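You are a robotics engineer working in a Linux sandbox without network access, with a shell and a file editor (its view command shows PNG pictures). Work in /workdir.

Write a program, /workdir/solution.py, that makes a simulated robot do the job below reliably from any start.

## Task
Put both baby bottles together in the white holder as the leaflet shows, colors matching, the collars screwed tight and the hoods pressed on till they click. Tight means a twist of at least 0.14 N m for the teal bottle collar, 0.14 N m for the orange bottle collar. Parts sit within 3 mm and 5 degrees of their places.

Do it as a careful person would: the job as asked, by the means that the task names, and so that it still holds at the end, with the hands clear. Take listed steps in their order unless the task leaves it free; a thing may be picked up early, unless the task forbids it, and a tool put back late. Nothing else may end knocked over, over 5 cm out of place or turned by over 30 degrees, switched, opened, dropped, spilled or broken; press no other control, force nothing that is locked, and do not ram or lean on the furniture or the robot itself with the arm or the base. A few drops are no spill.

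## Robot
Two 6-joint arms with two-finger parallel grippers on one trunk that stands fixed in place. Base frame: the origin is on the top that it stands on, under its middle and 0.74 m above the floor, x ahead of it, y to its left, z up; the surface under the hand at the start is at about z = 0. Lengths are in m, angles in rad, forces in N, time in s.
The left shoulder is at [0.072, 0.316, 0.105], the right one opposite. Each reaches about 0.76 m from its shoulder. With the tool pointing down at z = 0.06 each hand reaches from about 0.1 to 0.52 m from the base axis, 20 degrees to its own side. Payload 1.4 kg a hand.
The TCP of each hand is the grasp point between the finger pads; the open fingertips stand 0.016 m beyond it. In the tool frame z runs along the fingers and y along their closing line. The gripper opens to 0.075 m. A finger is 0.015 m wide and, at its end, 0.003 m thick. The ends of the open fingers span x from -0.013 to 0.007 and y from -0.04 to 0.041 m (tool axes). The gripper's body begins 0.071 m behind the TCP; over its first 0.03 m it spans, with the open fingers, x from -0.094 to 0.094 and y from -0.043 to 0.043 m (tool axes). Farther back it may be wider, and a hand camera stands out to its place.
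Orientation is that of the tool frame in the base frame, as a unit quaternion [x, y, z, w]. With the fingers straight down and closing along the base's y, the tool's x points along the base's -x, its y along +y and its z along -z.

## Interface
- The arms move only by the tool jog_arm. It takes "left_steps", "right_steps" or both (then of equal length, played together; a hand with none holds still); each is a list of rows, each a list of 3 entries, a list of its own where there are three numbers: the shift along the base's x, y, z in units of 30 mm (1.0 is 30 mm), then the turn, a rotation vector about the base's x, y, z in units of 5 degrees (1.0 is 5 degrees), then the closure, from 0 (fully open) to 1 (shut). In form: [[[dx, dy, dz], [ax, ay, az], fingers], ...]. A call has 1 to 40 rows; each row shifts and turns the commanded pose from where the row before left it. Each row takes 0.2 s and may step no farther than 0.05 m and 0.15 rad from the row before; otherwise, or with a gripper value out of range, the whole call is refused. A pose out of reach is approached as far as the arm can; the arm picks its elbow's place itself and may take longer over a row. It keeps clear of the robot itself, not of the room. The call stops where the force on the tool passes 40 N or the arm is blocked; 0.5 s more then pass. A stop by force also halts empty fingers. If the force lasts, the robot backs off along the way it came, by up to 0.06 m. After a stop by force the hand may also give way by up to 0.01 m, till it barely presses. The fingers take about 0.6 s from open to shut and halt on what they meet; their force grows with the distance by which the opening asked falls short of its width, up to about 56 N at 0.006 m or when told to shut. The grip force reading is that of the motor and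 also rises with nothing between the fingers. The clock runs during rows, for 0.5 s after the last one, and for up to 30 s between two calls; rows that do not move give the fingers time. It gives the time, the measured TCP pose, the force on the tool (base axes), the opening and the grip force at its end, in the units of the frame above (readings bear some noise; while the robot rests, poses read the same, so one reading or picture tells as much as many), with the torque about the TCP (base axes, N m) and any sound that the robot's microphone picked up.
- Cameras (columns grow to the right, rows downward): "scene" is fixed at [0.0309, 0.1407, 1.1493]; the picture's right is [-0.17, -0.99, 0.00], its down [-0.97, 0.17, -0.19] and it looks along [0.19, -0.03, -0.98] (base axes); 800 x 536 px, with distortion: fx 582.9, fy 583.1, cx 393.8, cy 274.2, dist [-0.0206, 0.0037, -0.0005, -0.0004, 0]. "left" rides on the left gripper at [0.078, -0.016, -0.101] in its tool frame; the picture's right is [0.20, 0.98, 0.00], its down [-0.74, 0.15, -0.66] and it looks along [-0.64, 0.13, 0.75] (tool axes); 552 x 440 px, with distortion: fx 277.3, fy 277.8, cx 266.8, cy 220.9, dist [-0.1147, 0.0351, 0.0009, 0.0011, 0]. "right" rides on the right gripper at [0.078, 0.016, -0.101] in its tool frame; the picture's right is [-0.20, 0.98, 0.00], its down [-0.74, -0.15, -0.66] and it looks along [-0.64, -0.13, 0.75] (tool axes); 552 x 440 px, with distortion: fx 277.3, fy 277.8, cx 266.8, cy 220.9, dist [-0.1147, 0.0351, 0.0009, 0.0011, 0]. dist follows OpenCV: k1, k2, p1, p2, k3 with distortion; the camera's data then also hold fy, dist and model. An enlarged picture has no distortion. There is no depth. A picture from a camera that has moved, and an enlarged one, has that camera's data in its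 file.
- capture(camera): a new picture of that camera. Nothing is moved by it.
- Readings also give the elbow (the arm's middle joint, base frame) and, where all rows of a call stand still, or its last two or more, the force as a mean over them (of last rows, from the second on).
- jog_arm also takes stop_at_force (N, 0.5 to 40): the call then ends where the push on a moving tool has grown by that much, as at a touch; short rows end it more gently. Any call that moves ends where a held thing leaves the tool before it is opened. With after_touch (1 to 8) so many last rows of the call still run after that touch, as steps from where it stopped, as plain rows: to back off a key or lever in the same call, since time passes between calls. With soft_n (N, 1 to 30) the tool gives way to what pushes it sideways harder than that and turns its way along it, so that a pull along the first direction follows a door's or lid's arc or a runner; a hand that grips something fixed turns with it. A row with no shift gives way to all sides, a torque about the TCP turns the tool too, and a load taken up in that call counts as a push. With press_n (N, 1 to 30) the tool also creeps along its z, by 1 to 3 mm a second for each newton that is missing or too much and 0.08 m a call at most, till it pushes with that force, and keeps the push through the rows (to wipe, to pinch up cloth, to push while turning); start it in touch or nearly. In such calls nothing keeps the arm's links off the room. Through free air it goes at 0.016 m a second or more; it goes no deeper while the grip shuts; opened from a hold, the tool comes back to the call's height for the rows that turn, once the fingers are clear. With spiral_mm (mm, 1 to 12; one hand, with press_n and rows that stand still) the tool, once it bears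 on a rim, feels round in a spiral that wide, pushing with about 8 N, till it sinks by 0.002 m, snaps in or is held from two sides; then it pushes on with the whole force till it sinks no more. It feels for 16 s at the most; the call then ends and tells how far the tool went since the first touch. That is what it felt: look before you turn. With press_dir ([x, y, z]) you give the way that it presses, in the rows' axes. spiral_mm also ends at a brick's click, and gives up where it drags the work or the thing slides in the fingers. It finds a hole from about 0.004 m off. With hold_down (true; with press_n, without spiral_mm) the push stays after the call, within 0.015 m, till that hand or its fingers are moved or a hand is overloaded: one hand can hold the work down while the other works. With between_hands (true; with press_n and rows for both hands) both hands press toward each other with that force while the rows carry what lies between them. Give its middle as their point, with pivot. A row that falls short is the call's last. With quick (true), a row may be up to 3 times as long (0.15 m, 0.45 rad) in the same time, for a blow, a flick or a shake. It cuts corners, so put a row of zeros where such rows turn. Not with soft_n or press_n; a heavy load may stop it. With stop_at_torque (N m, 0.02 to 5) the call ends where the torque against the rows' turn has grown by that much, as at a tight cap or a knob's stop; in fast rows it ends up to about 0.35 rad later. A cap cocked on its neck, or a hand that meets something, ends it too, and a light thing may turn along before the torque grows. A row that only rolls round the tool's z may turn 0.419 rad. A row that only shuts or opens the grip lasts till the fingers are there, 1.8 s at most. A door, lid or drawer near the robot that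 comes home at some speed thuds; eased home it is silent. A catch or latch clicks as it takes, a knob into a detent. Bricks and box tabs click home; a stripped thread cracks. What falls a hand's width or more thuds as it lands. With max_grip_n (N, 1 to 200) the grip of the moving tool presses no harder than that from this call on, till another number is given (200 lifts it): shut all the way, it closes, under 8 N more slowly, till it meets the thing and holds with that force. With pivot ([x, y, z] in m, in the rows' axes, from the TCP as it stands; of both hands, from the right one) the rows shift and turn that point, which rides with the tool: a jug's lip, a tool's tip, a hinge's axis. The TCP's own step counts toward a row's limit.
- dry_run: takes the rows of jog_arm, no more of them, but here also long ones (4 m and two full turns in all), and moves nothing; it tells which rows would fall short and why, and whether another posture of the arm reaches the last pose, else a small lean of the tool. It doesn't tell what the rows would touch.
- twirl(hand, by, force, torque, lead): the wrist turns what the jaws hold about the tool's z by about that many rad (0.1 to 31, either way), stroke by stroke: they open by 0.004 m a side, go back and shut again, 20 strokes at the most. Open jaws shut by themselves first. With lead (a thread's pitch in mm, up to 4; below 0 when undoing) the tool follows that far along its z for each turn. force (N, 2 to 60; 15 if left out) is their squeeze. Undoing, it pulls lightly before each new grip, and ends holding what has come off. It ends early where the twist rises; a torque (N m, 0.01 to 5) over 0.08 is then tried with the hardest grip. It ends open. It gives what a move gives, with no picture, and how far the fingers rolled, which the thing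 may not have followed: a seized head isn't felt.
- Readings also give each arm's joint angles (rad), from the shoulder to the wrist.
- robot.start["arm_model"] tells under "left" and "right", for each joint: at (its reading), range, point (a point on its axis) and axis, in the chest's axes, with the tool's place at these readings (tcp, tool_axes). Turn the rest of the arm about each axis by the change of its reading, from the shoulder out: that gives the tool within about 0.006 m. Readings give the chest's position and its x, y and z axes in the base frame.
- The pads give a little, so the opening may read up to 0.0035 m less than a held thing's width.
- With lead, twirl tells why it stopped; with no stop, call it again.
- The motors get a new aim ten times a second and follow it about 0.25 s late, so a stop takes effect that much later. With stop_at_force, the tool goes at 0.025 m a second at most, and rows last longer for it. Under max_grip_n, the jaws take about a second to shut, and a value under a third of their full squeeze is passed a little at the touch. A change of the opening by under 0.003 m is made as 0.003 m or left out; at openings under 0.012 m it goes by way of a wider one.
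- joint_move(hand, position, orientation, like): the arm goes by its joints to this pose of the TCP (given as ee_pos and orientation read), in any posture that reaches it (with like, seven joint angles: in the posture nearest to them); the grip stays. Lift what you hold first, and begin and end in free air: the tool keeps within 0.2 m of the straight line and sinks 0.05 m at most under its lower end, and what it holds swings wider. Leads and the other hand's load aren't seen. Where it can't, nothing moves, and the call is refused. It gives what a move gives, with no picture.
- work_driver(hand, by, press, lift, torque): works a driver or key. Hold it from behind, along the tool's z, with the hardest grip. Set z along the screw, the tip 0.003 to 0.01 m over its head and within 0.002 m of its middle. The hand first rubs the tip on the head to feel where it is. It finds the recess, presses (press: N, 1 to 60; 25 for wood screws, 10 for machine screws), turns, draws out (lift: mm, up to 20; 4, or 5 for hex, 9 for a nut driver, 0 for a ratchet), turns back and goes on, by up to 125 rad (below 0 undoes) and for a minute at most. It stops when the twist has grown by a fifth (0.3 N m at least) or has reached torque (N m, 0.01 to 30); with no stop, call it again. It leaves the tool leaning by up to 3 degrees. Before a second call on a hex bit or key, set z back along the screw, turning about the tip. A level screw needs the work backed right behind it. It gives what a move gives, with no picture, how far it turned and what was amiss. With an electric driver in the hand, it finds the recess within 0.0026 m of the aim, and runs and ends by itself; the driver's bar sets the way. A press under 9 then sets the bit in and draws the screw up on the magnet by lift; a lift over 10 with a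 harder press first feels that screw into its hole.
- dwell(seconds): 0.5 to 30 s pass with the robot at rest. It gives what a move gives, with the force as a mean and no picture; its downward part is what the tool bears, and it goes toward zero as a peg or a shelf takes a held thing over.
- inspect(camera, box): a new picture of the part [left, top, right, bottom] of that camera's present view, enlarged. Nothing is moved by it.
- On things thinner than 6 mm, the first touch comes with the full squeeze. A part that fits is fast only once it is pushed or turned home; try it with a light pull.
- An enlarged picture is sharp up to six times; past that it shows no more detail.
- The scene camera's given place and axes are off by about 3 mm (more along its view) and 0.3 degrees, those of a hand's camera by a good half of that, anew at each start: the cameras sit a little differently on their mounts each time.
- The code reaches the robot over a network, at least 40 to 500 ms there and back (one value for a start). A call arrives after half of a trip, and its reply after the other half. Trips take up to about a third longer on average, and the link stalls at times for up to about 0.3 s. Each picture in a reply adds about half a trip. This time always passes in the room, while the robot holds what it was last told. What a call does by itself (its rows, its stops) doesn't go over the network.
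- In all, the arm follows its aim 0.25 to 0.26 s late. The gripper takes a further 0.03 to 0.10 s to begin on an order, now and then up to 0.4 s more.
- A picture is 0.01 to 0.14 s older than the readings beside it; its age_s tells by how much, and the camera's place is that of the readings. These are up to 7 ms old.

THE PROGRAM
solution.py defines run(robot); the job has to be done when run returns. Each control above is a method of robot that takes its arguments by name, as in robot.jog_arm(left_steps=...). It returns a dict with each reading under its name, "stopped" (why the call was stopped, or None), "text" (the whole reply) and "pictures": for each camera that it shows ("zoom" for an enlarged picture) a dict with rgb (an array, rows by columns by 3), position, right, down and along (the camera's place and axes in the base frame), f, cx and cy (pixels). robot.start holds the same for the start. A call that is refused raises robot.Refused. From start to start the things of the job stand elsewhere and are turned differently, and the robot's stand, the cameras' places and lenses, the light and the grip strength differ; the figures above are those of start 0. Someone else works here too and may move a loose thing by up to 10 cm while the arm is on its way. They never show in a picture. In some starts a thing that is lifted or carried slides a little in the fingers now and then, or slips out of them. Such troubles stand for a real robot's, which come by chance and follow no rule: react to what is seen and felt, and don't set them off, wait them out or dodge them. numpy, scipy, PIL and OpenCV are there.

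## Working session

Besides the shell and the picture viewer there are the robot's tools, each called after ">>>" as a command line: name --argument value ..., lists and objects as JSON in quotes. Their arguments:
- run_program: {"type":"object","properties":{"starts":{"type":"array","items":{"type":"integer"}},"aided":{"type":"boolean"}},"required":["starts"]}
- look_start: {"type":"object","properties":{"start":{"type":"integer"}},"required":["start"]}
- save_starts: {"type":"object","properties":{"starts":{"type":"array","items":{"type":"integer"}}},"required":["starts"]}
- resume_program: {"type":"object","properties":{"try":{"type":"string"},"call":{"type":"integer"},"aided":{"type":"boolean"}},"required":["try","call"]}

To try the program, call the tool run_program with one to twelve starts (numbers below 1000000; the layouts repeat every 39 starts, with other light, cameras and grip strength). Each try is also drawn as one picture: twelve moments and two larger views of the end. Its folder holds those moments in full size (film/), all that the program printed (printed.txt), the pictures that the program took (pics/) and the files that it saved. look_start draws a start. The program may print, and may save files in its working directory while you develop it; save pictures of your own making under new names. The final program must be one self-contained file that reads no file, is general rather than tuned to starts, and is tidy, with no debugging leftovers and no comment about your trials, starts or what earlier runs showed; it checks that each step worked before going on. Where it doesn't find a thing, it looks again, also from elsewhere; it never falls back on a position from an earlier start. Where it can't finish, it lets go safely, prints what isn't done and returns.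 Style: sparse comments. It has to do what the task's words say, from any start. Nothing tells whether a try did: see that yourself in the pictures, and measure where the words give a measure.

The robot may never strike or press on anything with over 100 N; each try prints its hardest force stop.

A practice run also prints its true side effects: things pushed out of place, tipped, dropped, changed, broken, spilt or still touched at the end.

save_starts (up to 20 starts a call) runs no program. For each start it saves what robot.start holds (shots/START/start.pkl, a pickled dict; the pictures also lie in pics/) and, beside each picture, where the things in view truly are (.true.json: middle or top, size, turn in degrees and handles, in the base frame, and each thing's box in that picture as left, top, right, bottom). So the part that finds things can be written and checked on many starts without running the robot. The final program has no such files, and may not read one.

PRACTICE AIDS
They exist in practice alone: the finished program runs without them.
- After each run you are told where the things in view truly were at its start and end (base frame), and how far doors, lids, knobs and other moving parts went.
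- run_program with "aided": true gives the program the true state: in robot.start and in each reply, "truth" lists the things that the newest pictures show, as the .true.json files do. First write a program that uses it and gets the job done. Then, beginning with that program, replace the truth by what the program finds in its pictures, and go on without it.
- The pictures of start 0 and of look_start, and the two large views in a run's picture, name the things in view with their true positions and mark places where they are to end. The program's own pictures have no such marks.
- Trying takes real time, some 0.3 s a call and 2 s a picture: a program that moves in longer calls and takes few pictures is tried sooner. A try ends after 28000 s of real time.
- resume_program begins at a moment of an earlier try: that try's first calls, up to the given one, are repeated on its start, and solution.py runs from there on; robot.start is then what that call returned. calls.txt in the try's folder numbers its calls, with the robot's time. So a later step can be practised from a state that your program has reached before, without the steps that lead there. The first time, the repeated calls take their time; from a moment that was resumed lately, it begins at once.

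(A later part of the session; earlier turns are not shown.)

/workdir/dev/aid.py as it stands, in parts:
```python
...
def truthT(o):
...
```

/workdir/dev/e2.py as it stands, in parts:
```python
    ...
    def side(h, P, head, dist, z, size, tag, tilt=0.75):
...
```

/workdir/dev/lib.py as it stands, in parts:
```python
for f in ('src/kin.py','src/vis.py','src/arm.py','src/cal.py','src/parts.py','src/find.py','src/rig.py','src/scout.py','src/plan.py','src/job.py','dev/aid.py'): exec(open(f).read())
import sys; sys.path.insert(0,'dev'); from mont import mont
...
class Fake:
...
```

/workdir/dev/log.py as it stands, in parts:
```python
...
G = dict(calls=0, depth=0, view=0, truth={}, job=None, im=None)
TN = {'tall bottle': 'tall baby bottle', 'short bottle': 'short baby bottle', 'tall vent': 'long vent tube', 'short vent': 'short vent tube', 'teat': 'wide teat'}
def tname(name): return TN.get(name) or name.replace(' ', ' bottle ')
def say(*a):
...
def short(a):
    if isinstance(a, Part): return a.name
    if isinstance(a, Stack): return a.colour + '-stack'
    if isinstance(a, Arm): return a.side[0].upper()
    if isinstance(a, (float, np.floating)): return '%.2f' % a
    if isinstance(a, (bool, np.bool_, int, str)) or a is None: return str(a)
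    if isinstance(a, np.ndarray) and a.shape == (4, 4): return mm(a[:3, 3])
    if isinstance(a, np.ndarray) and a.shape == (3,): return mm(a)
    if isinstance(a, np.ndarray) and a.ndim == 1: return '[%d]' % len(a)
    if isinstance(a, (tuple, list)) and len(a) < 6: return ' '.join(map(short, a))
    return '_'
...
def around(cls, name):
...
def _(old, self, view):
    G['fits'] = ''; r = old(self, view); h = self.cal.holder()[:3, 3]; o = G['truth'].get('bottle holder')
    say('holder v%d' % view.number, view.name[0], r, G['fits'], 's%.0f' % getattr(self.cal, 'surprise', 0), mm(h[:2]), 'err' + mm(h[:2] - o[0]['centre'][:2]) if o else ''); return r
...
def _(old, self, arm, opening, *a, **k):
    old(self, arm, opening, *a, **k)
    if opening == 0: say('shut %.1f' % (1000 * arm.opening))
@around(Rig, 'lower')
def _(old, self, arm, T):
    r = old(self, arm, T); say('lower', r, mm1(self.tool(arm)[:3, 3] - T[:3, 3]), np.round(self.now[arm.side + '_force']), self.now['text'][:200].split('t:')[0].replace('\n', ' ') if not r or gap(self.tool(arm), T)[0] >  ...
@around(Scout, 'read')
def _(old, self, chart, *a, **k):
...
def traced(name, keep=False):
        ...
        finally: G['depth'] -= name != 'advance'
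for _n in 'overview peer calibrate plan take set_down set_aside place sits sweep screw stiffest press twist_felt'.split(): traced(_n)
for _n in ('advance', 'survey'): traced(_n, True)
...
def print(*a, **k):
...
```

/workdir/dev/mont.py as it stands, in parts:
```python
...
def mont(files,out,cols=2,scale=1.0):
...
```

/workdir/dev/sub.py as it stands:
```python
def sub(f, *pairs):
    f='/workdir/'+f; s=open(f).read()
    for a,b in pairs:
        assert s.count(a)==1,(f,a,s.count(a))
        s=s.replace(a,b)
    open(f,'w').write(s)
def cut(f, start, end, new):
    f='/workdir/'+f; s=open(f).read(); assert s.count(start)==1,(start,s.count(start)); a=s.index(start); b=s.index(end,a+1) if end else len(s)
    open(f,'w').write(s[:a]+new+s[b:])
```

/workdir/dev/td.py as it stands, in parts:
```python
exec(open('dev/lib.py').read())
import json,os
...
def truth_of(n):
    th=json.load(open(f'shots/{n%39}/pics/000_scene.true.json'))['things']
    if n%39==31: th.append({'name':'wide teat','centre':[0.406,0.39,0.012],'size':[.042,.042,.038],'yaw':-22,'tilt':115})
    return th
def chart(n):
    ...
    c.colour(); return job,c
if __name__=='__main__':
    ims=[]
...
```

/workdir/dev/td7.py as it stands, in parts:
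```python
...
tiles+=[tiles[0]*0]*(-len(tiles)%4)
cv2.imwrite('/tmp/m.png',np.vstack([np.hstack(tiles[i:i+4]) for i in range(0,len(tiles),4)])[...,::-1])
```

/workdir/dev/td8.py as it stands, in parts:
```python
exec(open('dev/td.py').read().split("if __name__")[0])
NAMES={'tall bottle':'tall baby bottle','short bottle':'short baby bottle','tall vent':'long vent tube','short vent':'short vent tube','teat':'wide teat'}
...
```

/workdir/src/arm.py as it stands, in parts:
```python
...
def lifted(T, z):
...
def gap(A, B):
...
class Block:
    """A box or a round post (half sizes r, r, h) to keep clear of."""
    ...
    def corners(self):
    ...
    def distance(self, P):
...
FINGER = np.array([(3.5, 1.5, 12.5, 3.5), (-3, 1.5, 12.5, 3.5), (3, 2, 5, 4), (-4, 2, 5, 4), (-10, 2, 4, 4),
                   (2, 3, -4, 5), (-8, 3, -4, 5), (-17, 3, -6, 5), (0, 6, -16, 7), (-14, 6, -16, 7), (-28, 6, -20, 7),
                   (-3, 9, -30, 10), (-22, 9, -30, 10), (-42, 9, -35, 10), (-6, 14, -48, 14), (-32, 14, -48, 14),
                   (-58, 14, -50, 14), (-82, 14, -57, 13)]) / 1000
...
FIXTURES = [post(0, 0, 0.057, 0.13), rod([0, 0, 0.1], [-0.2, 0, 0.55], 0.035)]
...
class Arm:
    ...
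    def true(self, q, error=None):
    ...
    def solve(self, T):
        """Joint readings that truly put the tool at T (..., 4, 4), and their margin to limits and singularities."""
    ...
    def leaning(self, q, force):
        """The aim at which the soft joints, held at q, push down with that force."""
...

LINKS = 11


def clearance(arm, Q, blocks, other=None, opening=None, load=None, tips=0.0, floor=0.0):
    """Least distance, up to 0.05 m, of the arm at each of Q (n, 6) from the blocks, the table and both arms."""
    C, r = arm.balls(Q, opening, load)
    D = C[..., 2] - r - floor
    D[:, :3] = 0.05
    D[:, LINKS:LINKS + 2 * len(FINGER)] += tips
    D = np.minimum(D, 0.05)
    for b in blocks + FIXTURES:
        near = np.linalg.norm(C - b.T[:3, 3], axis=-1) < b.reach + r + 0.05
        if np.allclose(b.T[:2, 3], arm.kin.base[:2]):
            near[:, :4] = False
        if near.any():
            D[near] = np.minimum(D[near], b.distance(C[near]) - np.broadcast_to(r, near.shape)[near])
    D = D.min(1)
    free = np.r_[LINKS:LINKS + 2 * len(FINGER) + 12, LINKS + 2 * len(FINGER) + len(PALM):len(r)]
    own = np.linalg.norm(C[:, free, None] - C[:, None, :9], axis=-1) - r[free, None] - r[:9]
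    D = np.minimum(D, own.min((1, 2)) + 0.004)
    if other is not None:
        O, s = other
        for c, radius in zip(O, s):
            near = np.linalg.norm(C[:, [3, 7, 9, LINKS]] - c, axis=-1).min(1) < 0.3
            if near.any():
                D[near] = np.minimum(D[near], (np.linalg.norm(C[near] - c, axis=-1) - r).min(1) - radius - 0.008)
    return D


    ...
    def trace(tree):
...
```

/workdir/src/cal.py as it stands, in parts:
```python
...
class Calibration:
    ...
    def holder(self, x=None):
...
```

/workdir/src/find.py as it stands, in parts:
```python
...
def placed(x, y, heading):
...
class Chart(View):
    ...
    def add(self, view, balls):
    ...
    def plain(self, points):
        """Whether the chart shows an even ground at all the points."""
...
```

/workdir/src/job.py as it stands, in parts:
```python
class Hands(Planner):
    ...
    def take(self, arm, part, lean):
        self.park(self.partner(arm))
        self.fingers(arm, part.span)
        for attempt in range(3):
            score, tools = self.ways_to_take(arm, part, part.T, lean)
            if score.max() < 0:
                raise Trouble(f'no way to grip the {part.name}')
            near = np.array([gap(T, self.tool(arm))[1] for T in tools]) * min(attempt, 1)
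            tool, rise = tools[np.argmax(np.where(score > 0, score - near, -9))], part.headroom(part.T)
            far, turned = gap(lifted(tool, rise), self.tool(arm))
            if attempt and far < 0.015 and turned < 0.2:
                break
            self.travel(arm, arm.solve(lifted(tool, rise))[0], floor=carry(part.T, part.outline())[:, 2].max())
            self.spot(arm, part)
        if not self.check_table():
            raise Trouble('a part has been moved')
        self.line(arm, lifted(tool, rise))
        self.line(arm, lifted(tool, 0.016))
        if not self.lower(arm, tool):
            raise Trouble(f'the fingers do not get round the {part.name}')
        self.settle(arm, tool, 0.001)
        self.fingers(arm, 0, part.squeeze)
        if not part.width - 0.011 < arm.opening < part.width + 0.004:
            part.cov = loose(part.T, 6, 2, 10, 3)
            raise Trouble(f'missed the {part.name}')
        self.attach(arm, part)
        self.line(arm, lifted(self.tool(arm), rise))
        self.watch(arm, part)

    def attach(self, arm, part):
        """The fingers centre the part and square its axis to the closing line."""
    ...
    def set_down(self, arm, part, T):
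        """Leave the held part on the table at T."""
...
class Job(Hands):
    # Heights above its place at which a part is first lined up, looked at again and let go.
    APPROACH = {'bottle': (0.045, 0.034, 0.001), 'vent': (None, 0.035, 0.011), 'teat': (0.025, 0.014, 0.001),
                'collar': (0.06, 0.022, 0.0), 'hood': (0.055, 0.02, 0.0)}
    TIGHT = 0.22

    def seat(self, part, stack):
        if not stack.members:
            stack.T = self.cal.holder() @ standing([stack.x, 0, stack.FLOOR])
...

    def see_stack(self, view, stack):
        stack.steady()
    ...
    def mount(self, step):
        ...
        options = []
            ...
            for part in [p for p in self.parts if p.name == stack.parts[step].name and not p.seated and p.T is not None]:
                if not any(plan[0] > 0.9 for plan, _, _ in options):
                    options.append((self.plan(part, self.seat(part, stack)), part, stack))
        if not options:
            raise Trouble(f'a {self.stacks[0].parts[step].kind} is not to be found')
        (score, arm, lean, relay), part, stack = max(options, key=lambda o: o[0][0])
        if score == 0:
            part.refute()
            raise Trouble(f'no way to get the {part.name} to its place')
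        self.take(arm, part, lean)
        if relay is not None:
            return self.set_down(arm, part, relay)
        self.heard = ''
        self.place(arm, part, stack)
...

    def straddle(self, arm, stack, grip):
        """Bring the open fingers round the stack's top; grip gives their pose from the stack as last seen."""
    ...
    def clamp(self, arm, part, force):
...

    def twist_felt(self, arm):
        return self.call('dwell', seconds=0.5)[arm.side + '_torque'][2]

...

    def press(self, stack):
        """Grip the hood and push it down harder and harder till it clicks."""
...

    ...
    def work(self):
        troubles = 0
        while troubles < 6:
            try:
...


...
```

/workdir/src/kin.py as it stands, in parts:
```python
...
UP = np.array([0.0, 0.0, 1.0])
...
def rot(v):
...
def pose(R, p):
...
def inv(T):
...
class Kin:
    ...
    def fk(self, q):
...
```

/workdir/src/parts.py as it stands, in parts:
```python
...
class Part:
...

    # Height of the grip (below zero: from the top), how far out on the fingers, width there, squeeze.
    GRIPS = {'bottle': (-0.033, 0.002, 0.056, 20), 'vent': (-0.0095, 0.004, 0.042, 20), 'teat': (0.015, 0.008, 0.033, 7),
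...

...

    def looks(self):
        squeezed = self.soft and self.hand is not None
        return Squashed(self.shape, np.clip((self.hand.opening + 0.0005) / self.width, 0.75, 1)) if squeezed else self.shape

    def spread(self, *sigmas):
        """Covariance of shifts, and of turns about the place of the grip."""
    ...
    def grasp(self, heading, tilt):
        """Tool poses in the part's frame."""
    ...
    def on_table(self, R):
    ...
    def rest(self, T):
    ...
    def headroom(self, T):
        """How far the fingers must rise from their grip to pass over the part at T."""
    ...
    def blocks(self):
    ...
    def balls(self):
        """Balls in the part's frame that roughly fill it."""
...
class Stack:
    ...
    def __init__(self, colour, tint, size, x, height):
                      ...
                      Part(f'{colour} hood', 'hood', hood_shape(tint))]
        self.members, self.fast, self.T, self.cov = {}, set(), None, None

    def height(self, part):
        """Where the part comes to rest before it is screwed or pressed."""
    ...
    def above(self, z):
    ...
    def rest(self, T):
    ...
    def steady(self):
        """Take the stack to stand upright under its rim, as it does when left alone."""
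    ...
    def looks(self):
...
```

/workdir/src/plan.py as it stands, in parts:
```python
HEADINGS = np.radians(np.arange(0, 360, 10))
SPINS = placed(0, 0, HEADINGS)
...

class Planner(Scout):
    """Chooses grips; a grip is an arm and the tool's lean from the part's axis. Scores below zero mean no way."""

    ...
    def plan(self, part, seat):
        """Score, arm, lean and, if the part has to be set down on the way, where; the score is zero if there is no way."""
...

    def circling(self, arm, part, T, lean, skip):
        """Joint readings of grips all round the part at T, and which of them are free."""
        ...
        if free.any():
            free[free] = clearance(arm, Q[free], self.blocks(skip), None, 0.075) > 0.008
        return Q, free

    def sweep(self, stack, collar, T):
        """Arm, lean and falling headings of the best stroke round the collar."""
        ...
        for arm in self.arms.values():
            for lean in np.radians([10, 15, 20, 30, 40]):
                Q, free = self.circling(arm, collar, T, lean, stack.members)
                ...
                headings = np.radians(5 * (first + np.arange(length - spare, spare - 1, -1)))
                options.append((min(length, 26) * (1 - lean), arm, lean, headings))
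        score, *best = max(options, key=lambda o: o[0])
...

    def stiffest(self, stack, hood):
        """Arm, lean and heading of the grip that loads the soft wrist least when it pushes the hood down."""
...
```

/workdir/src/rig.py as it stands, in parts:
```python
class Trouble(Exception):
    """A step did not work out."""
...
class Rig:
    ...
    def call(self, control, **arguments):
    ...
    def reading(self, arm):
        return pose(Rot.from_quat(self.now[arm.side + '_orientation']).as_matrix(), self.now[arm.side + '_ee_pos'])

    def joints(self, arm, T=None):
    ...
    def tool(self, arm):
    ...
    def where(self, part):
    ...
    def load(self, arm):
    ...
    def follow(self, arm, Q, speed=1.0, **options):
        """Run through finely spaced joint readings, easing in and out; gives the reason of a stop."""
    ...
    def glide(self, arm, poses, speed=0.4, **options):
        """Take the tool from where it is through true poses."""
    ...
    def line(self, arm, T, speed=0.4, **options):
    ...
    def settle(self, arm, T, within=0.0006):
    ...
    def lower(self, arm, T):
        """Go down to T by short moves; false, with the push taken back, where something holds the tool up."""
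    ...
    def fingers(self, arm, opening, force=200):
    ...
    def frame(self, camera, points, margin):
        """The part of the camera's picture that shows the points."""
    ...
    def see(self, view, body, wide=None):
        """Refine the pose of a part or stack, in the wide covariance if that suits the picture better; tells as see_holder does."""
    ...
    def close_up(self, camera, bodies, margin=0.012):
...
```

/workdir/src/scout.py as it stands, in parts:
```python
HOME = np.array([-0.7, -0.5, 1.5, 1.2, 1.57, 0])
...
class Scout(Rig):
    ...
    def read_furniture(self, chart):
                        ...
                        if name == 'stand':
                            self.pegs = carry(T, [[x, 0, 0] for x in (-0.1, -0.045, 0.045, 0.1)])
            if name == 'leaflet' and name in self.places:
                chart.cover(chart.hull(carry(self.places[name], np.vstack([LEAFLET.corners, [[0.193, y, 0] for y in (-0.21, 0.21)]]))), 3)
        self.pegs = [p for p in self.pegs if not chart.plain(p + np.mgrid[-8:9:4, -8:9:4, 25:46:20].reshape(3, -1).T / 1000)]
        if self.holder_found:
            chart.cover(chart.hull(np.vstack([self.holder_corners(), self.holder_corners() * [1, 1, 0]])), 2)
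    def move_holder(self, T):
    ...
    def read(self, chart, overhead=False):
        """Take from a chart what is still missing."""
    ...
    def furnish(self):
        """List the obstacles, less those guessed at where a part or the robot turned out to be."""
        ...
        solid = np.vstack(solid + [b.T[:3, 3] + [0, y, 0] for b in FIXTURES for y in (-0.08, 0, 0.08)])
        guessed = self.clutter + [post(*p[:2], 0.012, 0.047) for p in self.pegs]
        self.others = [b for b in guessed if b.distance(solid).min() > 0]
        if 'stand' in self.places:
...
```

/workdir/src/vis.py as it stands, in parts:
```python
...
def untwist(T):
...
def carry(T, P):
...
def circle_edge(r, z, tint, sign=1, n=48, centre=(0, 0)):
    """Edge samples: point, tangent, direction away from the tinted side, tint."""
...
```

```bash
cd /workdir && python - <<'EOF'
exec(open('dev/sub.py').read())
sub('src/arm.py',
('''    for b in blocks + FIXTURES:
        near = np.linalg.norm(C - b.T[:3, 3], axis=-1) < b.reach + r + 0.05
''','''    for b in blocks + FIXTURES:
        R = r + SHY * (b in FIXTURES) * (np.arange(len(r)) >= LINKS)
        near = np.linalg.norm(C - b.T[:3, 3], axis=-1) < b.reach + R + 0.05
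'''),
("np.broadcast_to(r, near.shape)[near])","np.broadcast_to(R, near.shape)[near])"),
("LINKS = 11\n","LINKS = 11\nSHY = 0.021  # The controller keeps the hand this far from the robot's body.\n"))
EOF
cat > dev/tp.py <<'EOF'
exec(open('dev/lib.py').read())
import json
TN = {'tall bottle': 'tall baby bottle', 'short bottle': 'short baby bottle', 'tall vent': 'long vent tube', 'short vent': 'short vent tube', 'teat': 'wide teat'}
tname=lambda n: TN.get(n) or n.replace(' ',' bottle ')
class Top:
    def bare(s,P): return (P[...,0]>0)&(P[...,0]<.62)&(abs(P[...,1])<.75)
def setup(s):
    f=f'/tmp/lay{s}.pkl'
    if not os.path.exists(f):
        exec(open('dev/td.py').read().split("if __name__")[0].split('\n',1)[1],globals())
        job,c=chart(s); job.read_furniture(c); th=truth_of(s)
        try:
            for cam in('left','right'): th+=[o for o in json.load(open(f'shots/{s}/pics/000_{cam}.true.json'))['things'] if not any(o['centre']==p['centre'] for p in th)]
        except Exception as e: print(e)
        pickle.dump((th,job.places,job.pegs),open(f,'wb'))
    th,places,pegs=pickle.load(open(f,'rb')); th=list(th)
    job=Job(Fake(s)); job.table=Top(); job.places,job.pegs=places,pegs
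    for a in job.arms.values(): job.now[a.side+'_ee_pos']=a.kin.fk(HOME)[:3,3]; job.now[a.side+'_orientation']=Rot.from_matrix(a.kin.fk(HOME)[:3,:3]).as_quat()
    job.move_holder(truthT(next(o for o in th if o['name']=='bottle holder')))
    for p in job.parts:
        o=next((o for o in th if o['name']==tname(p.name)),None)
        if o: th.remove(o); p.rest(truthT(o))
    job.clutter=[Block(pose(rot([0,0,np.radians(o['yaw'])]),o['centre']),np.array(o['size'])/2) for o in th if not any(k in o['name'] for k in('holder','stand','leaflet'))]
    job.furnish(); return job
def chain(job,p,seat):
    txt=p.kind[0]
    for _ in range(4):
        pl=job.plan(p,seat)
        if pl[0]==0: return txt+'NONE'
        txt+='%s%d%s'%(pl[1].side[0].upper(),round(np.degrees(pl[2])),'' if pl[0]>.8 else '(%.2f)'%pl[0])
        if pl[3] is None: return txt
        p.rest(pl[3]); txt+='>'
    return txt+'LOOP'
import os
if __name__=='__main__':
 for s in map(int,sys.argv[1:]):
  job=setup(s); t0=time.time(); out=[]
  for step in range(5):
    for st in job.stacks:
        p=st.parts[step]; seat=job.seat(p,st)
        txt=chain(job,p,seat) if p.T is not None else p.kind[0]+'?'
        p.rest(seat.T); st.members[p]=st.height(p); st.steady()
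        try:
            if step==3: a,l,h=job.sweep(st,p,st.above(st.height(p)-.009)); txt+='~%d'%(5*len(h)-5)
            if step==4: job.stiffest(st,p)
        except Trouble: txt+='NOROOM'
        out.append(txt)
  print(s,' '.join(o if any(k in o for k in('(','>','N','?')) else '.'+o[o.find('~'):]*('~' in o) for o in out),'%.0fs'%(time.time()-t0),flush=True)
EOF
export OMP_NUM_THREADS=1; (python dev/tp.py $(seq 0 2 38) > /tmp/a.txt 2>&1 & python dev/tp.py $(seq 1 2 38) > /tmp/b.txt 2>&1; wait); sort -n /tmp/a.txt /tmp/b.txt
```

```text
0 . . vL110(0.67)>L60 vL-100(0.68)>L60 . . .~95 .~160 . . 3s
1 . . vR-50(0.44)>L80 . tL50(0.72) . .~75 .~160 . . 3s
2 . . vR50(0.76) . tR50(0.72) . .~80 .~160 . . 2s
3 . . vNONE vL120(0.62)>L90 tL30(0.67)>R40 . .~45 .~165 . . 3s
4 . . . vR80(0.77) . . .~85 .~160 . . 2s
5 . . vL-50(0.65)>L40 vL100(0.47)>L80 . . .~30 .~165 . . 3s
6 . . vL-30(0.15)>R50(0.53) . tL30(0.67)>R40 . .~35 .~165 . . 4s
7 . . vL110(0.68)>R60 vL-100(0.49)>R90 . . cL20(0.67)NOROOM .~165 hL20(0.64) . 5s
8 . . vR110(0.68)>R50 . . . cR-30(0.61)>L40~85 .~160 . . 4s
9 . . vL-50(0.26)>L70 . . . .~95 .~160 . . 3s
10 . . vL70(0.73) vL-50(0.66)>R60 . . .~75 .~135 . . 3s
11 . bL70(0.74) vL-60(0.67)>L50 vL90(0.63) . . .~85 cR-40(0.30)>R40~160 . . 4s
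12 . . vL100(0.68)>L60 . . tL-20(0.58)>L40 .~75 .~160 . . 3s
13 . . . . . . .~145 .~160 . . 2s
14 . bNONE . vL90(0.63) . . .~95 .~165 . hL40(0.57) 4s
15 . . . . . . .~80 .~160 . . 2s
16 . . vL100(0.18)>L80 . . . .~40 .~160 . . 3s
17 . . vL-60(0.68)>L40 vL-70(0.69)>L60 . tR-20(0.68)>R40 .~85 .~160 hR50(0.24) . 5s
18 . . . . . . cNONE~130 .~160 . . 2s
19 . . vNONE . tL20(0.60) . .~95 .~165 . . 3s
20 . . . . tR10(0.74) . .~75 .~160 . . 2s
21 . . . vR130(0.66)>R70 tL20(0.68)>R30 . .~75 .~165 . . 4s
22 . . . . . . .~90 .~160 . . 2s
23 . . . . . . .~85 cR20(0.76)~140 . . 2s
24 . . . vL-100(0.54)>L60 . . .~80 .~165 . . 3s
25 . . . . . . .~160 .~125 . . 2s
26 . . . . . . .~130 .~160 . . 2s
27 . . . vL80(0.69)>R50 . . .~70 .~165 . . 3s
28 . . vNONE vNONE . . .~90 .~160 . . 2s
29 . . vNONE . . . .~90 .~165 . . 2s
30 . . vL110(0.68)>R50 . . . .~95 .~160 . . 3s
31 . . . . tL90(0.45) . .~95 .~160 . . 3s
32 . . vNONE . . . .~25 .~160 . hL40(0.69) 4s
33 . bR-20(0.36)>R20 . vR120(0.17)>R90 . . .~135 .~165 . . 4s
34 . . vL-50(0.55)>R70 vL120(0.63)>L70 . . .~90 .~165 . . 3s
35 . . vL80(0.52) . . . .~85 .~160 . . 2s
36 . . vL-60(0.69)>L50 . . tR30(0.72) .~80 .~160 . . 3s
37 . . vL-110(0.68)>L50 . . . .~90 .~165 . . 3s
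38 . . vL-60(0.66)>L50 vL-90(0.69)>L50 . tNONE .~90 .~160 . . 3s
```

```bash
cd /workdir && cat > dev/tp2.py <<'EOF'
exec(open('dev/tp.py').read().split("if __name__")[0])
def plot(job,focus,size=330,span=.7):
    im=np.full((size,size,3),255,np.uint8); c=focus[:2]*0+[.3,np.clip(focus[1],-.45,.45)]
    px=lambda P:np.round(size/2-(np.asarray(P)[...,1::-1]-c[::-1])*size/span).astype(np.int32)
    for b in job.blocks()+FIXTURES:
        P=carry(b.T,np.vstack([circle_edge(b.half[0],z,0,n=16)[:,:3] for z in(-b.half[2],b.half[2])])) if b.round else b.corners()
        cv2.polylines(im,[cv2.convexHull(px(P))],True,(0,0,0) if b in FIXTURES else (200,0,0) if b in job.others else (0,140,0),1)
    cv2.circle(im,px(focus).tolist(),4,(0,0,255),-1); return im
if __name__=='__main__':
  ims=[]
  for a in sys.argv[1:]:
    s,i=map(int,a.split(':')); job=setup(s)
    for step in range(i%5):
        for st in job.stacks:
            p=st.parts[step]; p.rest(job.seat(p,st).T); st.members[p]=st.height(p); st.steady()
    p=job.parts[i]; g=carry(p.T,p.level*UP); im=plot(job,g); cv2.putText(im,a+' '+p.name,(3,14),0,.5,(0,0,0)); ims.append(im)
    print(a,p.name,(g*1000).round(),p.T[:3,2].round(2),[round(np.linalg.norm((g-m.kin.base)[:2]),3) for m in job.arms.values()])
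  mont(ims,'/tmp/m.png',4)
EOF
python dev/tp2.py 3:1 19:1 28:1 28:6 29:1 32:1 6:1 16:1 14:5 18:3 38:7 7:3
```

```text
Traceback (most recent call last):
  File "/workdir/dev/tp2.py", line 1, in <module>
    exec(open('dev/tp.py').read().split("if __name__")[0])
    ~~~~^^^^^^^^^^^^^^^^^^^^^^^^^^^^^^^^^^^^^^^^^^^^^^^^^^
  File "<string>", line 10
    exec(open('dev/td.py').read().split("
                                        ^
SyntaxError: unterminated string literal (detected at line 10)
```

```bash
cd /workdir && sed -i '1s/.*/exec(open("dev\/tp.py").read().rsplit("if __name__",1)[0])/' dev/tp2.py && python dev/tp2.py 3:1 19:1 28:1 28:6 29:1 32:1 6:1 16:1 14:5 18:3 38:7 7:3
```

```text
3:1 short vent [  48. -150.   20.] [ 0.25 -0.95  0.19] [np.float64(0.45), np.float64(0.15)]
19:1 short vent [545. 558.  20.] [-0.94 -0.27  0.19] [np.float64(0.55), np.float64(0.986)]
28:1 short vent [163. 298.  20.] [-0.63  0.75  0.19] [np.float64(0.103), np.float64(0.607)]
28:6 tall vent [391. 257.  28.] [0.95 0.27 0.17] [np.float64(0.334), np.float64(0.647)]
29:1 short vent [411. 183.  27.] [-0.95  0.12  0.28] [np.float64(0.37), np.float64(0.597)]
32:1 short vent [377. 302.  27.] [0.62 0.74 0.28] [np.float64(0.317), np.float64(0.68)]
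6:1 short vent [434.  22.  20.] [-0.88 -0.43  0.19] [np.float64(0.466), np.float64(0.493)]
16:1 short vent [414. 490.  20.] [0.98 0.09 0.19] [np.float64(0.402), np.float64(0.866)]
14:5 tall bottle [173. 342. 107.] [0. 0. 1.] [np.float64(0.121), np.float64(0.652)]
18:3 orange collar [ 153. -355.   12.] [ 0. -0.  1.] [np.float64(0.662), np.float64(0.108)]
38:7 teat [ 60. 157.  15.] [0. 0. 1.] [np.float64(0.143), np.float64(0.457)]
7:3 orange collar [233.  96.  12.] [0. 0. 1.] [np.float64(0.267), np.float64(0.432)]
```

View /tmp/m.png

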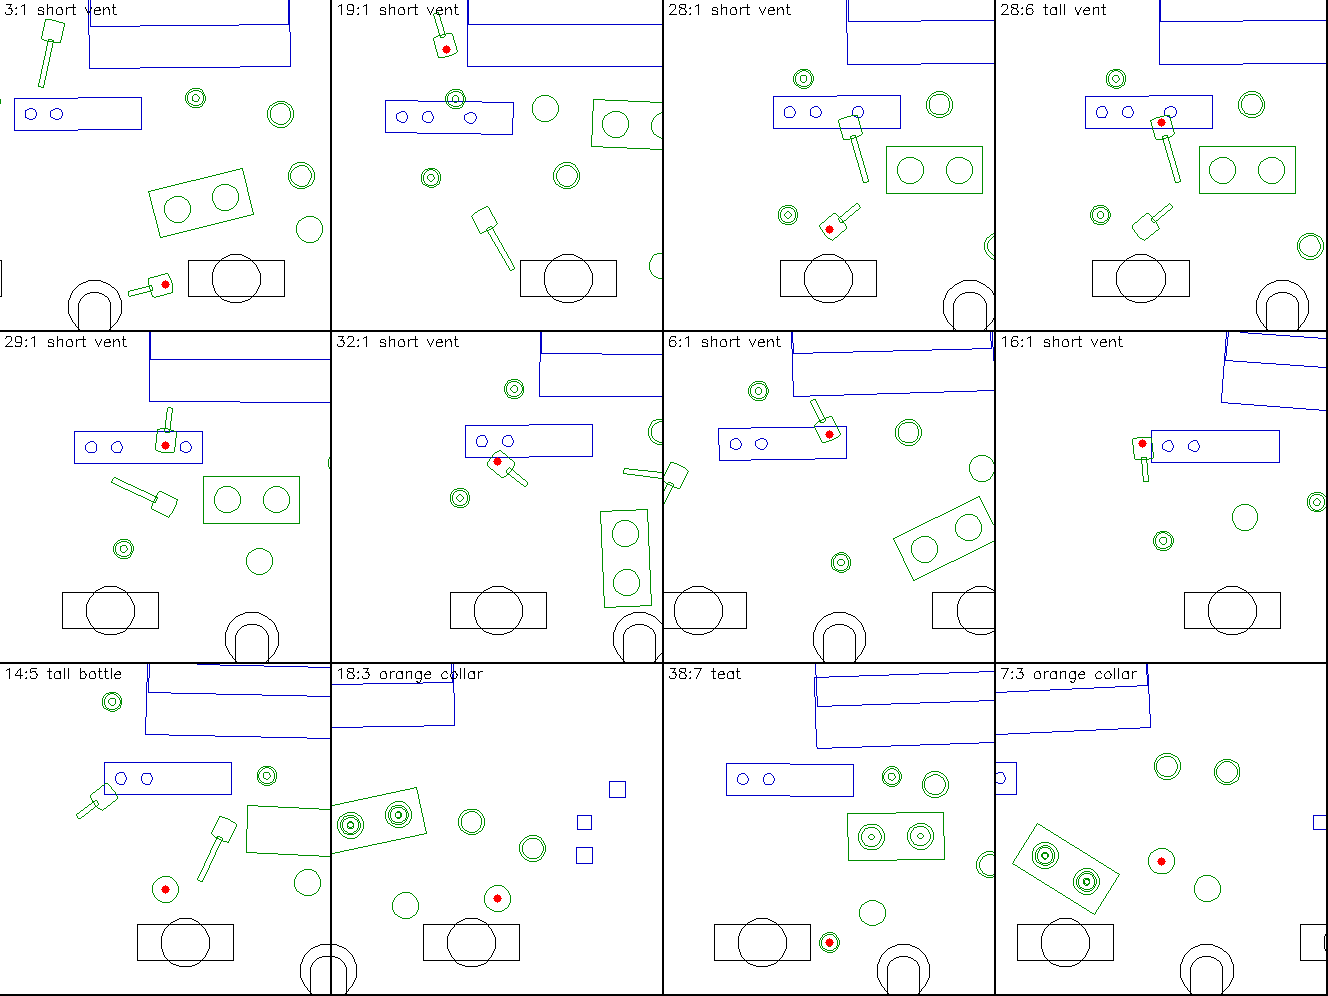

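```bash
cd /workdir && python - <<'EOF'
exec(open('dev/sub.py').read())
sub('src/scout.py',
("self.pegs = carry(T, [[x, 0, 0] for x in (-0.1, -0.045, 0.045, 0.1)])","self.pegs = [carry(T, [[0.045 * end, 0, 0], [0.1 * end, 0, 0]]) for end in (-1, 1)]"),
("        self.pegs = [p for p in self.pegs if not chart.plain(p + np.mgrid[-8:9:4, -8:9:4, 25:46:20].reshape(3, -1).T / 1000)]\n",
 "        around = np.mgrid[-8:9:4, -8:9:4, 25:46:20].reshape(3, -1).T / 1000\n        self.pegs = [pair for pair in self.pegs if not any(chart.plain(p + around) for p in pair)]\n"),
("for p in self.pegs]\n        self.others","for pair in self.pegs for p in pair]\n        self.others"))
cut('src/parts.py',"    # Height of the grip","    def looks(self):\n        squeezed",'''    # Holds, the proper one first: height (below zero: from the top), how far out on the fingers, width there.
    HOLDS = {'bottle': [(-0.033, 0.002, 0.056), (0.025, 0.002, 0.056)], 'teat': [(0.015, 0.008, 0.033), (0.031, 0.01, 0.0125)],
             'vent': [(-0.0095, 0.004, 0.042), (-0.05, 0.009, 0.01), (0.022, 0.012, 0.01)],
             'collar': [(0.012, 0.008, 0.056)], 'hood': [(0.014, 0.008, 0.056)]}

    def __init__(self, name, kind, shape):
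        self.name, self.kind, self.shape = name, kind, shape
        self.tint, self.soft, self.holds = shape.tint[0], kind in ('teat', 'hood'), self.HOLDS[kind]
        self.squeeze = {'teat': 7, 'hood': 10}.get(kind, 20)
        self.T = self.cov = self.hand = self.last = None
        self.seated, self.members, self.refuted, self.failed = False, [self], [], []
        self.use(self.holds[0])

    def use(self, hold):
        self.level, self.tip, self.width = hold[0] % self.shape.height, *hold[1:]
        self.span = min(self.width + 0.02, 0.075)

''')
sub('src/parts.py',("squeezed = self.soft and self.hand is not None\n        return","squeezed = self.soft and self.hand is not None and self.width > 0.02\n        return"))
cut('src/plan.py',"class Planner","    def circling",'''class Plan:
    """A hold on a part, an arm, the tool's lean from the part's axis and, if the part has to be set down on the way, where."""

    def __init__(self, score, hold=None, arm=None, lean=0.0, relay=None):
        self.score, self.hold, self.arm, self.lean, self.relay = score, hold, arm, lean, relay


class Planner(Scout):
    """Chooses grips. Scores below zero mean no way, those of one and more a comfortable way."""

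    def ease(self, arm, T, rise, blocks, opening):
        """Scores of tool poses T (..., 4, 4) that are reached from straight above."""
        Q, free = arm.solve(np.stack([lifted(T.reshape(-1, 4, 4), z) for z in np.linspace(0, rise, 4)], 1))
        free = np.where(np.abs(np.diff(Q, axis=1)).max((1, 2)) < 1.0, free.min(1), -1)
        score = np.full(len(free), -1.0)
        if (ok := (free > 0.04) & (T[..., 2, 2].ravel() < 0.1)).any():
            clear = clearance(arm, Q[ok].reshape(-1, 6), blocks, None, opening, None, 3).reshape(-1, 4).min(1)
            score[ok] = np.where(clear > 0.001, np.minimum(clear / 0.012, 1) * np.minimum(free[ok] / 0.25, 1) ** 0.5
                                 + 0.1 * np.minimum(free[ok], 0.6) + 2 * np.minimum(clear, 0.03), -1)
        return score.reshape(T.shape[:-2])

    def ways_to_take(self, arm, part, T, lean, coarse=False):
        """Scores and tool poses for gripping the part as it rests at T (..., 4, 4), each turned alike from the vertical."""
        first = T.reshape(-1, 4, 4)[0]
        rolls = np.array([0]) if coarse else np.arange(-5, 6) * 0.15
        upright = abs(first[2, 2]) > 0.8
        tools = T[..., None, :, :] @ part.grasp(HEADINGS[::4 if coarse else 1] if upright else np.pi * (lean < 0) + rolls, lean)
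        score = self.ease(arm, tools, part.headroom(first), self.blocks([part]), part.span)
        for bad in part.failed:
            score[np.abs((tools - bad) * [1, 1, 1, 12]).max((-1, -2)) < 0.3] *= 0.1
        return score * (1 if upright else 1 - 0.6 * np.abs(rolls)), tools

    def ways_to_put(self, arm, part, seat, grip):
        """Scores and part poses for seating the part with the tool at grip in its frame."""
        poses = seat.T @ SPINS
        rise = max(seat.rise, part.headroom(seat.T))
        return self.ease(arm, poses @ grip, rise, self.blocks([part, *seat.under]), part.span), poses

    def grips(self, part, hold, score, leans):
        part.use(hold)
        found = [Plan(score(arm, lean), hold, arm, lean) for arm in self.arms.values() for lean in np.radians(leans)]
        return sorted((g for g in found if g.score > 0), key=lambda g: -g.score)

    def plan(self, part, seat):
        take = lambda arm, lean: self.ways_to_take(arm, part, part.T, lean)[0].max()
        put = lambda arm, lean: self.ways_to_put(arm, part, seat, part.grasp(0.0, lean))[0].max() * (
            1 - (0.35 * max(lean - 0.4, 0) if part.kind == 'bottle' else 0.1 * abs(lean - 0.6)))
        leans = np.arange(-60, 91, 10) if part.T[2, 2] > 0.8 else np.arange(-140, 141, 10)
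        takes, puts = self.grips(part, part.holds[0], take, leans), self.grips(part, part.holds[0], put, np.arange(0, 91, 10))
        plans = [Plan(0)] + [Plan(min(a.score, b.score) + 0.1 * (a.score + b.score), a.hold, a.arm, a.lean)
                             for a in takes for b in puts if (a.arm, a.lean) == (b.arm, b.lean)]
        for hold in part.holds:
            if max(p.score for p in plans) < (0.7 if hold is part.holds[0] else 0.4) and puts:
                plans += self.relays(part, self.grips(part, hold, take, leans), puts)
        part.use(part.holds[0])
        return max(plans, key=lambda p: p.score)

    def free_spots(self, part, R):
        """Poses on the table, well clear of all else, for the part turned about the vertical from R."""
        spots = self.rng.uniform([0.12, -0.5, 0], [0.45, 0.5, 2 * np.pi], (600, 3))
        T = placed(*spots.T) @ part.on_table(R)
        P = part.balls()[:, :3] @ np.swapaxes(T[:, :3, :3], 1, 2) + T[:, None, :3, 3]
        clear = np.min([b.distance(P).min(1) for b in self.blocks([part]) + FIXTURES], 0)
        return T[(clear > 0.03) & self.table.bare(P).all(1)][:120]

    def relays(self, part, takes, puts):
        """Plans that set the part down where a better grip can be had."""
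        plans = []

        def there(g):
            part.use(g.hold)
            return np.minimum(g.score, self.ways_to_take(g.arm, part, T, g.lean, True)[0].max(1))

        for R in [np.eye(3)] * (part.kind != 'vent') + [part.T[:3, :3]] * bool(part.T[2, 2] < 0.8):
            T, upright = self.free_spots(part, R), R[2, 2] > 0.8
            if len(T) == 0 or not takes:
                continue
            second = np.max([there(g) for g in puts if (0.3 < g.lean < 0.75 if upright else g.lean > 0.8)] or [-np.ones(len(T))], 0)
            far = np.linalg.norm(T[:, :3, 3] - self.cal.holder()[:3, 3], axis=1)
            for g in takes[:10]:
                score = np.minimum(there(g), second) * (0.65 if g.hold is part.holds[0] else 0.5) * (1 - 0.1 * far)
                plans.append(Plan(score.max(), g.hold, g.arm, g.lean, T[np.argmax(score)]))
        return plans

''')
sub('src/plan.py',("None, 0.075) > 0.008","None, 0.075) > 0.005"),("np.radians([10, 15, 20, 30, 40])","np.radians([0, 5, 10, 15, 20, 30, 40])"),("min(length, 26) * (1 - lean)","min(length, 26) * (1 - abs(lean - 0.2))"))
sub('src/arm.py',("tips=0.0, floor=0.0","tips=1, floor=0.0"),("    D[:, LINKS:LINKS + 2 * len(FINGER)] += tips\n","    fingers = np.s_[:, LINKS:LINKS + 2 * len(FINGER)]\n    D[fingers] = D[fingers] * tips + 0.004 * (tips - 1)\n"),("SHY = 0.021","SHY = 0.012"))
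sub('src/job.py',
("if not any(plan[0] > 0.9 for plan, _, _ in options):","if not any(plan.score > 0.9 for plan, _, _ in options):"),
('''        (score, arm, lean, relay), part, stack = max(options, key=lambda o: o[0][0])
        if score == 0:
''','''        plan, part, stack = max(options, key=lambda o: o[0].score)
        if not (arm := plan.arm):
'''),
('''        self.take(arm, part, lean)
        if relay is not None:
            return self.set_down(arm, part, relay)
''','''        part.use(plan.hold)
        self.take(arm, part, plan.lean)
        if plan.relay is not None:
            return self.set_down(arm, part, plan.relay)
'''),
('''        if not self.lower(arm, tool):
            raise''','''        part.failed.append(tool)
        if not self.lower(arm, tool):
            raise'''),
("        self.attach(arm, part)\n","        part.failed.pop()\n        self.attach(arm, part)\n"))
cut('dev/tp.py',"        if pl[0]==0","    return txt+'LOOP'",'''        if not pl.arm: return txt+'NONE'
        txt+='%s%d%s%s'%(pl.arm.side[0].upper(),round(np.degrees(pl.lean)),"'"*p.holds.index(pl.hold),'' if pl.score>.8 else '(%.2f)'%pl.score)
        if pl.relay is None: return txt
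        p.rest(pl.relay); txt+='>'
''')
sub('dev/log.py',("    if isinstance(a, Arm):","    if isinstance(a, Plan): return short((a.score, a.arm, a.lean, a.relay)) + ' w%s' % (a.hold and a.hold[2])\n    if isinstance(a, Arm):"))
EOF
rm /tmp/lay*.pkl; cat > tpall <<'EOF'
#!/bin/sh
export OMP_NUM_THREADS=1; cd /workdir; (python dev/tp.py $(seq 0 2 38) > /tmp/a.txt 2>&1 & python dev/tp.py $(seq 1 2 38) > /tmp/b.txt 2>&1; wait); sort -n /tmp/a.txt /tmp/b.txt | sed 's/ \. / /g; s/ \. / /g; s/ \. / /g; s/ \.~1[0-9][0-9]//g; s/ \.~[89][05]//g' | grep -E "$1"
EOF
chmod +x tpall; ./tpall "N|LOOP|0\.[0-4]|'|~[1-6][05] |rror"
```

```text
1 vR-60(0.42)>L80 tL50(0.72) 4s
3 vNONE vL120(0.68)>L60 tL40(0.68)>R30 6s
6 vR-50''(0.39)>R50 tL30(0.69)>R30 6s
11 vL-60(0.68)>L50 vL90(0.61) cR-30(0.37)>R40~160 5s
16 vL100''(0.50)>L50 .~75 4s
18 cR-30(0.12)>R30~165 4s
19 vL-40''(0.13)>L50 tL40(0.68) 5s
28 vL-80'(0.29)>R80 4s
29 vL-50''(0.52)>L50 vL120(0.69)>L50 5s
31 tL90(0.42) 4s
32 vL90'(0.51)>L50 .~50 4s
33 vR120'(0.54)>L50 4s
```

```bash
cd /workdir && cat > dev/e14.py <<'EOF'


def _work(self):
    for p in self.parts: p.holds = p.HOLDS[p.kind]; p.failed = []
    stack = next(s for s in self.stacks if len(s.members) == 4 and list(s.members)[-1] not in s.fast)
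    collar = list(stack.members)[-1]; bottle = stack.parts[0]
    frame = lambda turned: stack.above(stack.height(collar) - 0.006 - min(turned * stack.PITCH / (2 * np.pi), stack.TRAVEL))
    arm, lean, headings = self.sweep(stack, collar, frame(7))
    stroke = lambda turned: np.array([frame(turned + headings[0] - h) @ collar.grasp(h, lean) for h in headings])
    middle = len(headings) // 2
    self.straddle(arm, stack, lambda: stroke(0)[middle])
    self.glide(arm, stroke(0)[middle:], 0.6)
    turned = 0.0
    def feel():
        r = self.call('dwell', seconds=0.5); return '%s %s' % (np.round(r[arm.side + '_force']), np.round(r[arm.side + '_torque'], 2))
    def yaws():
        self.call('capture', camera=arm.side); o = G['truth'][tname(collar.name)][0]; b = G['truth'][tname(bottle.name)][0]; return 'c%d z%d b%d t%d' % (o['yaw'], o['centre'][2] * 1000, b['yaw'], b['tilt'])
    say('idle', feel(), yaws())
    n = int(14 / (headings[0] - headings[-1])) + 1
    for push in [12] * n + [12, 18, 24, 30, 36, 42, 48]:
        self.glide(arm, stroke(turned)[::-1], 0.9)
        self.settle(arm, stroke(turned)[0], 0.001)
        self.clamp(arm, collar, 200 if push > 20 else 40)
        Q = arm.solve(stroke(turned))[0]
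        pressed = arm.leaning(Q, push)
        stopped = self.follow(arm, np.array([Q[0], pressed[0]]), 0.2); a = feel()
        stopped = stopped or self.follow(arm, pressed, 0.6)
        say(push, a, '|', np.round(self.now[arm.side + '_torque'][2], 2), feel(), yaws(), fmt(inv(stroke(turned)[-1]) @ self.tool(arm)))
        turned += headings[0] - headings[-1]
        if not stopped: self.follow(arm, np.array([pressed[-1], Q[-1]]), 0.2)
        self.fingers(arm, 0.075)
        if stopped: break
def fmt(T): return np.round(untwist(T) * np.repeat([1e3, 57.3], 3)).astype(int)
Job.work = _work
EOF
./res 022_start43 574 dev/e14.py
```

```text
(no output)
```

>>> resume_program --try "022_start43" --call 574 --aided true

```text
start 43: the program ran to its end; ended at 1451 s after 154 calls; force stops 1, the hardest at 42 N; side effects: none; picture: runs/025_start43/film.png
truly, at the start (base frame, m): bottle holder middle [0.183, -0.102, 0.016], turned -8.0 degrees; tall baby bottle middle [0.364, 0.331, 0.07], turned 124.0 degrees; long vent tube middle [0.379, -0.069, 0.013], turned 63.0 degrees; wide teat middle [0.285, 0.054, 0.019], turned -6.0 degrees; short baby bottle middle [0.165, 0.089, 0.045], turned 66.0 degrees; short vent tube middle [0.207, 0.236, 0.013], turned -40.0 degrees; wide teat middle [0.252, 0.131, 0.019], turned 94.0 degrees; teal bottle collar middle [0.341, -0.266, 0.01], turned 100.0 degrees; teal bottle hood middle [0.428, -0.231, 0.024], turned -33.0 degrees; orange bottle collar middle [0.117, -0.466, 0.01], turned -91.0 degrees; orange bottle hood middle [0.501, -0.417, 0.024], turned 67.0 degrees; drying stand middle [0.41, 0.135, 0.023], turned -90.0 degrees; leaflet middle [0.593, -0.074, 0.133], turned -89.0 degrees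; pink button rim middle [0.315, -0.64, 0.012], turned -90.0 degrees; blue button rim middle [0.245, -0.64, 0.012], turned -90.0 degrees; orange button rim middle [0.385, -0.71, 0.012], turned -90.0 degrees
truly, at the end (base frame, m): bottle holder middle [0.182, -0.103, 0.016], turned -9.0 degrees; tall baby bottle middle [0.132, -0.095, 0.076], turned -122.0 degrees; long vent tube middle [0.132, -0.095, 0.087], turned -115.0 degrees; wide teat middle [0.235, -0.112, 0.118], turned -116.0 degrees; short baby bottle middle [0.235, -0.112, 0.051], turned 44.0 degrees; short vent tube middle [0.235, -0.112, 0.062], turned 20.0 degrees; wide teat middle [0.133, -0.095, 0.168], turned 168.0 degrees; teal bottle collar middle [0.132, -0.095, 0.145], turned -45.0 degrees; teal bottle hood middle [0.428, -0.231, 0.024], turned -33.0 degrees; orange bottle collar middle [0.235, -0.112, 0.095], turned 82.0 degrees; orange bottle hood middle [0.501, -0.417, 0.024], turned 67.0 degrees; drying stand middle [0.41, 0.135, 0.023], turned -90.0 degrees
```

```bash
cd /workdir; ./tr 025_start43 . 220 | grep -v shut | cut -c11- | sed 's/  */ /g'
```

```text
sweep teal-stack teal collar (123,-89,132)
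 -> R 0.17 [33]
see teal-stack v1 r Y q0.77/0.85 q0.78/0.85 (122,-92,75) t0 err(-10,1,-1) T0
idle [ 1. 0. -0.] [0. 0.02 0.06] c110 z151 b33 t0
12 [ 1. 1. 15.] [-0.16 0.11 -0.02] | 0.07 [ 0. 0. 11.] [-0.09 0.15 0.06] c-49 z150 b29 t0 [ 1 -3 1 1 0 -1]
12 [ 0. -1. 16.] [ 0.07 0.01 -0.05] | 0.11 [ 2. 2. 14.] [-0.31 0.15 0.12] c151 z149 b26 t1 [ 1 -4 0 1 0 -1]
12 [ 0. 1. 13.] [ 0.05 0.07 -0.05] | 0.05 [ 0. -1. 11.] [-0.1 0.03 0.06] c-8 z147 b24 t0 [ 2 -4 1 0 0 -1]
12 [1. 1. 9.] [ 0.11 -0.03 0.01] | 0.07 [-0. -1. 11.] [-0.18 0.17 0.07] c-167 z146 b22 t0 [ 1 -4 0 1 1 -1]
12 [-0. 1. 14.] [-0.13 0.07 -0.02] | 0.15 [-1. -1. 11.] [0.04 0.09 0.11] c33 z145 b-44 t0 [ 0 -4 0 1 0 -1]
12 [-0. -0. 12.] [-0.03 0.1 -0.06] | 0.28 [-0. -1. 10.] [0.02 0.09 0.14] c-126 z145 b156 t1 [ 2 -4 0 1 1 -1]
12 [ 0. -1. 12.] [ 0.08 -0.02 -0.04] | 0.2 [ 2. 1. 14.] [-0.17 0.13 0.17] c75 z145 b-3 t1 [ 0 -5 1 1 0 -2]
18 [-0. -1. 13.] [ 0.17 -0.05 -0.03] | 0.4 [-0. -1. 15.] [0.14 0.13 0.33] c-82 z145 b-160 t0 [ 1 -5 1 1 0 -3]
24 [-1. 2. 19.] [ 0.2 -0.08 -0.05] | 0.58 [ 1. 2. 22.] [-0.29 0.32 0.54] c119 z145 b41 t0 [ 2 -7 3 1 0 -3]
30 [ 1. 2. 20.] [ 0.11 -0.1 -0.09] | 0.36 [ 2. 2. 22.] [0.09 0.27 0.25] c-43 z145 b-121 t1 [ 2 -7 3 1 0 -2]
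36 [ 1. 3. 22.] [ 0.37 -0.12 -0.1 ] | 0.56 [ 2. 2. 20.] [0.25 0.32 0.51] c163 z145 b85 t1 [ 6 -7 5 2 1 -3]
42 [-1. 3. 30.] [ 0.3 -0.18 -0.08] | 0.48 [ 1. 3. 30.] [0.18 0.15 0.47] c3 z145 b-75 t0 [ 3 -8 5 2 0 -3]
!! stopped in row 14 (right hand): the force on the tool passed its limit at 42 N (the readings are from after the stop); the commanded pose is now the measured one None
48 [ 1. 4. 37.] [ 0.14 0. -0.08] | -0.02 [ 0. -0. 18.] [-0.31 0.13 0. ] c-43 z145 b-121 t0 [ 0 -5 2 -21 1 -116]
end
```

```bash
cd /workdir && python - <<'EOF'
exec(open('dev/sub.py').read())
cut('src/job.py',"    def twist_felt(self, arm):","    def press(self, stack):",'''    def stroke(self, arm, part, poses, push):
        """Grip the part and turn it through the poses while pushing it down; gives the twist felt at the end."""
        self.settle(arm, poses[0], 0.0015)
        self.clamp(arm, part, min(2 * push + 8, 52))
        Q = arm.solve(poses)[0]
        pressed = arm.leaning(Q, push)
        stopped = self.follow(arm, np.array([Q[0], pressed[0]]), 0.2) or self.follow(arm, pressed, 0.75)
        twist = self.now[arm.side + '_torque'][2]
        if not stopped:
            self.follow(arm, np.array([pressed[-1], Q[-1]]), 0.2)
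        self.fingers(arm, 0.075)
        if stopped:
            raise Trouble(f'stopped while turning the {part.name} ({stopped})')
        return twist

    def sunk(self, arm, stack, part):
        """How far the part is seen to lie below the height at which it was set on the stack."""
        view = self.close_up(arm.side, [stack], 0.02)
        stack.members[part] = z = stack.height(part) - stack.TRAVEL / 2
        stack.steady()
        part.cov = part.spread(2, 2, 3, 1, 1)
        if self.see(view, part, part.spread(4, 4, 5, 3, 3)):
            return stack.FLOOR + z + stack.TRAVEL / 2 - part.T[2, 3]

    def screw(self, stack):
        """Turn the collar stroke by stroke. Pressed onto the holder the bottle holds still, and it slips before the thread can strip."""
        collar = list(stack.members)[-1]
        frame = lambda turned: stack.above(stack.height(collar) - 0.006 - min(turned * stack.PITCH / (2 * np.pi), stack.TRAVEL))
        arm, lean, headings = self.sweep(stack, collar, frame(7))
        poses = lambda: np.array([frame(stack.turned + headings[0] - h) @ collar.grasp(h, lean) for h in headings])
        middle, twists, push = len(headings) // 2, [], 14
        hover = self.straddle(arm, stack, lambda: poses()[middle])
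        self.glide(arm, poses()[middle::-1], 0.9)
        while True:
            twists.append(self.stroke(arm, collar, poses(), push))
            stack.turned += headings[0] - headings[-1]
            if stack.turned < 10 or stack.running is None:
                stack.running = min(np.median(twists), 0.15)
            tight = stack.turned > 11 and twists[-1] - stack.running > self.TIGHT
            if tight or stack.turned > 36:
                break
            push = min(push + 4 * (stack.turned > 11.5), 30)
            self.glide(arm, poses()[::-1], 1.0)
        self.glide(arm, poses()[:middle - 1:-1], 0.9)
        self.line(arm, hover)
        sunk = self.sunk(arm, stack, collar)
        stack.members[collar] = stack.height(collar) - stack.TRAVEL
        stack.steady()
        if max(twists) - stack.running < 0.15:
            stack.turned = 0.0
            raise Trouble(f'the {collar.name} does not get tight')
        stack.fast.add(collar)

''')
sub('src/job.py',("TIGHT = 0.22","TIGHT = 0.2"),("while troubles < 6:","while troubles < 7:"))
sub('src/parts.py',("self.members, self.fast, self.T, self.cov = {}, set(), None, None\n","self.members, self.fast, self.T, self.cov = {}, set(), None, None\n        self.turned, self.running = 0.0, None\n"))
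sub('dev/log.py',("press twist_felt'.split(): traced(_n)","press'.split(): traced(_n)\n@around(Job, 'stroke')\ndef _(old, self, arm, part, poses, push):\n    r = old(self, arm, part, poses, push); say('stroke', push, '%.2f' % r); return r\n@around(Job, 'sunk')\ndef _(old, self, *a):\n    r = old(self, *a); say('sunk', r and '%.1f' % (1000 * r)); return r"),
("    if opening == 0: say(","    if opening == 0 and a[0] < 25: say("),
(", self.now['text'][:200].split('t:')[0].replace('\\n', ' ') if not r or gap(self.tool(arm), T)[0] > 0.003 else '', np.round(self.joints(arm), 2) if gap(self.tool(arm), T)[0] > 0.003 else ''",""))
EOF
./mk dev/log.py
```

```text
(no output)
```

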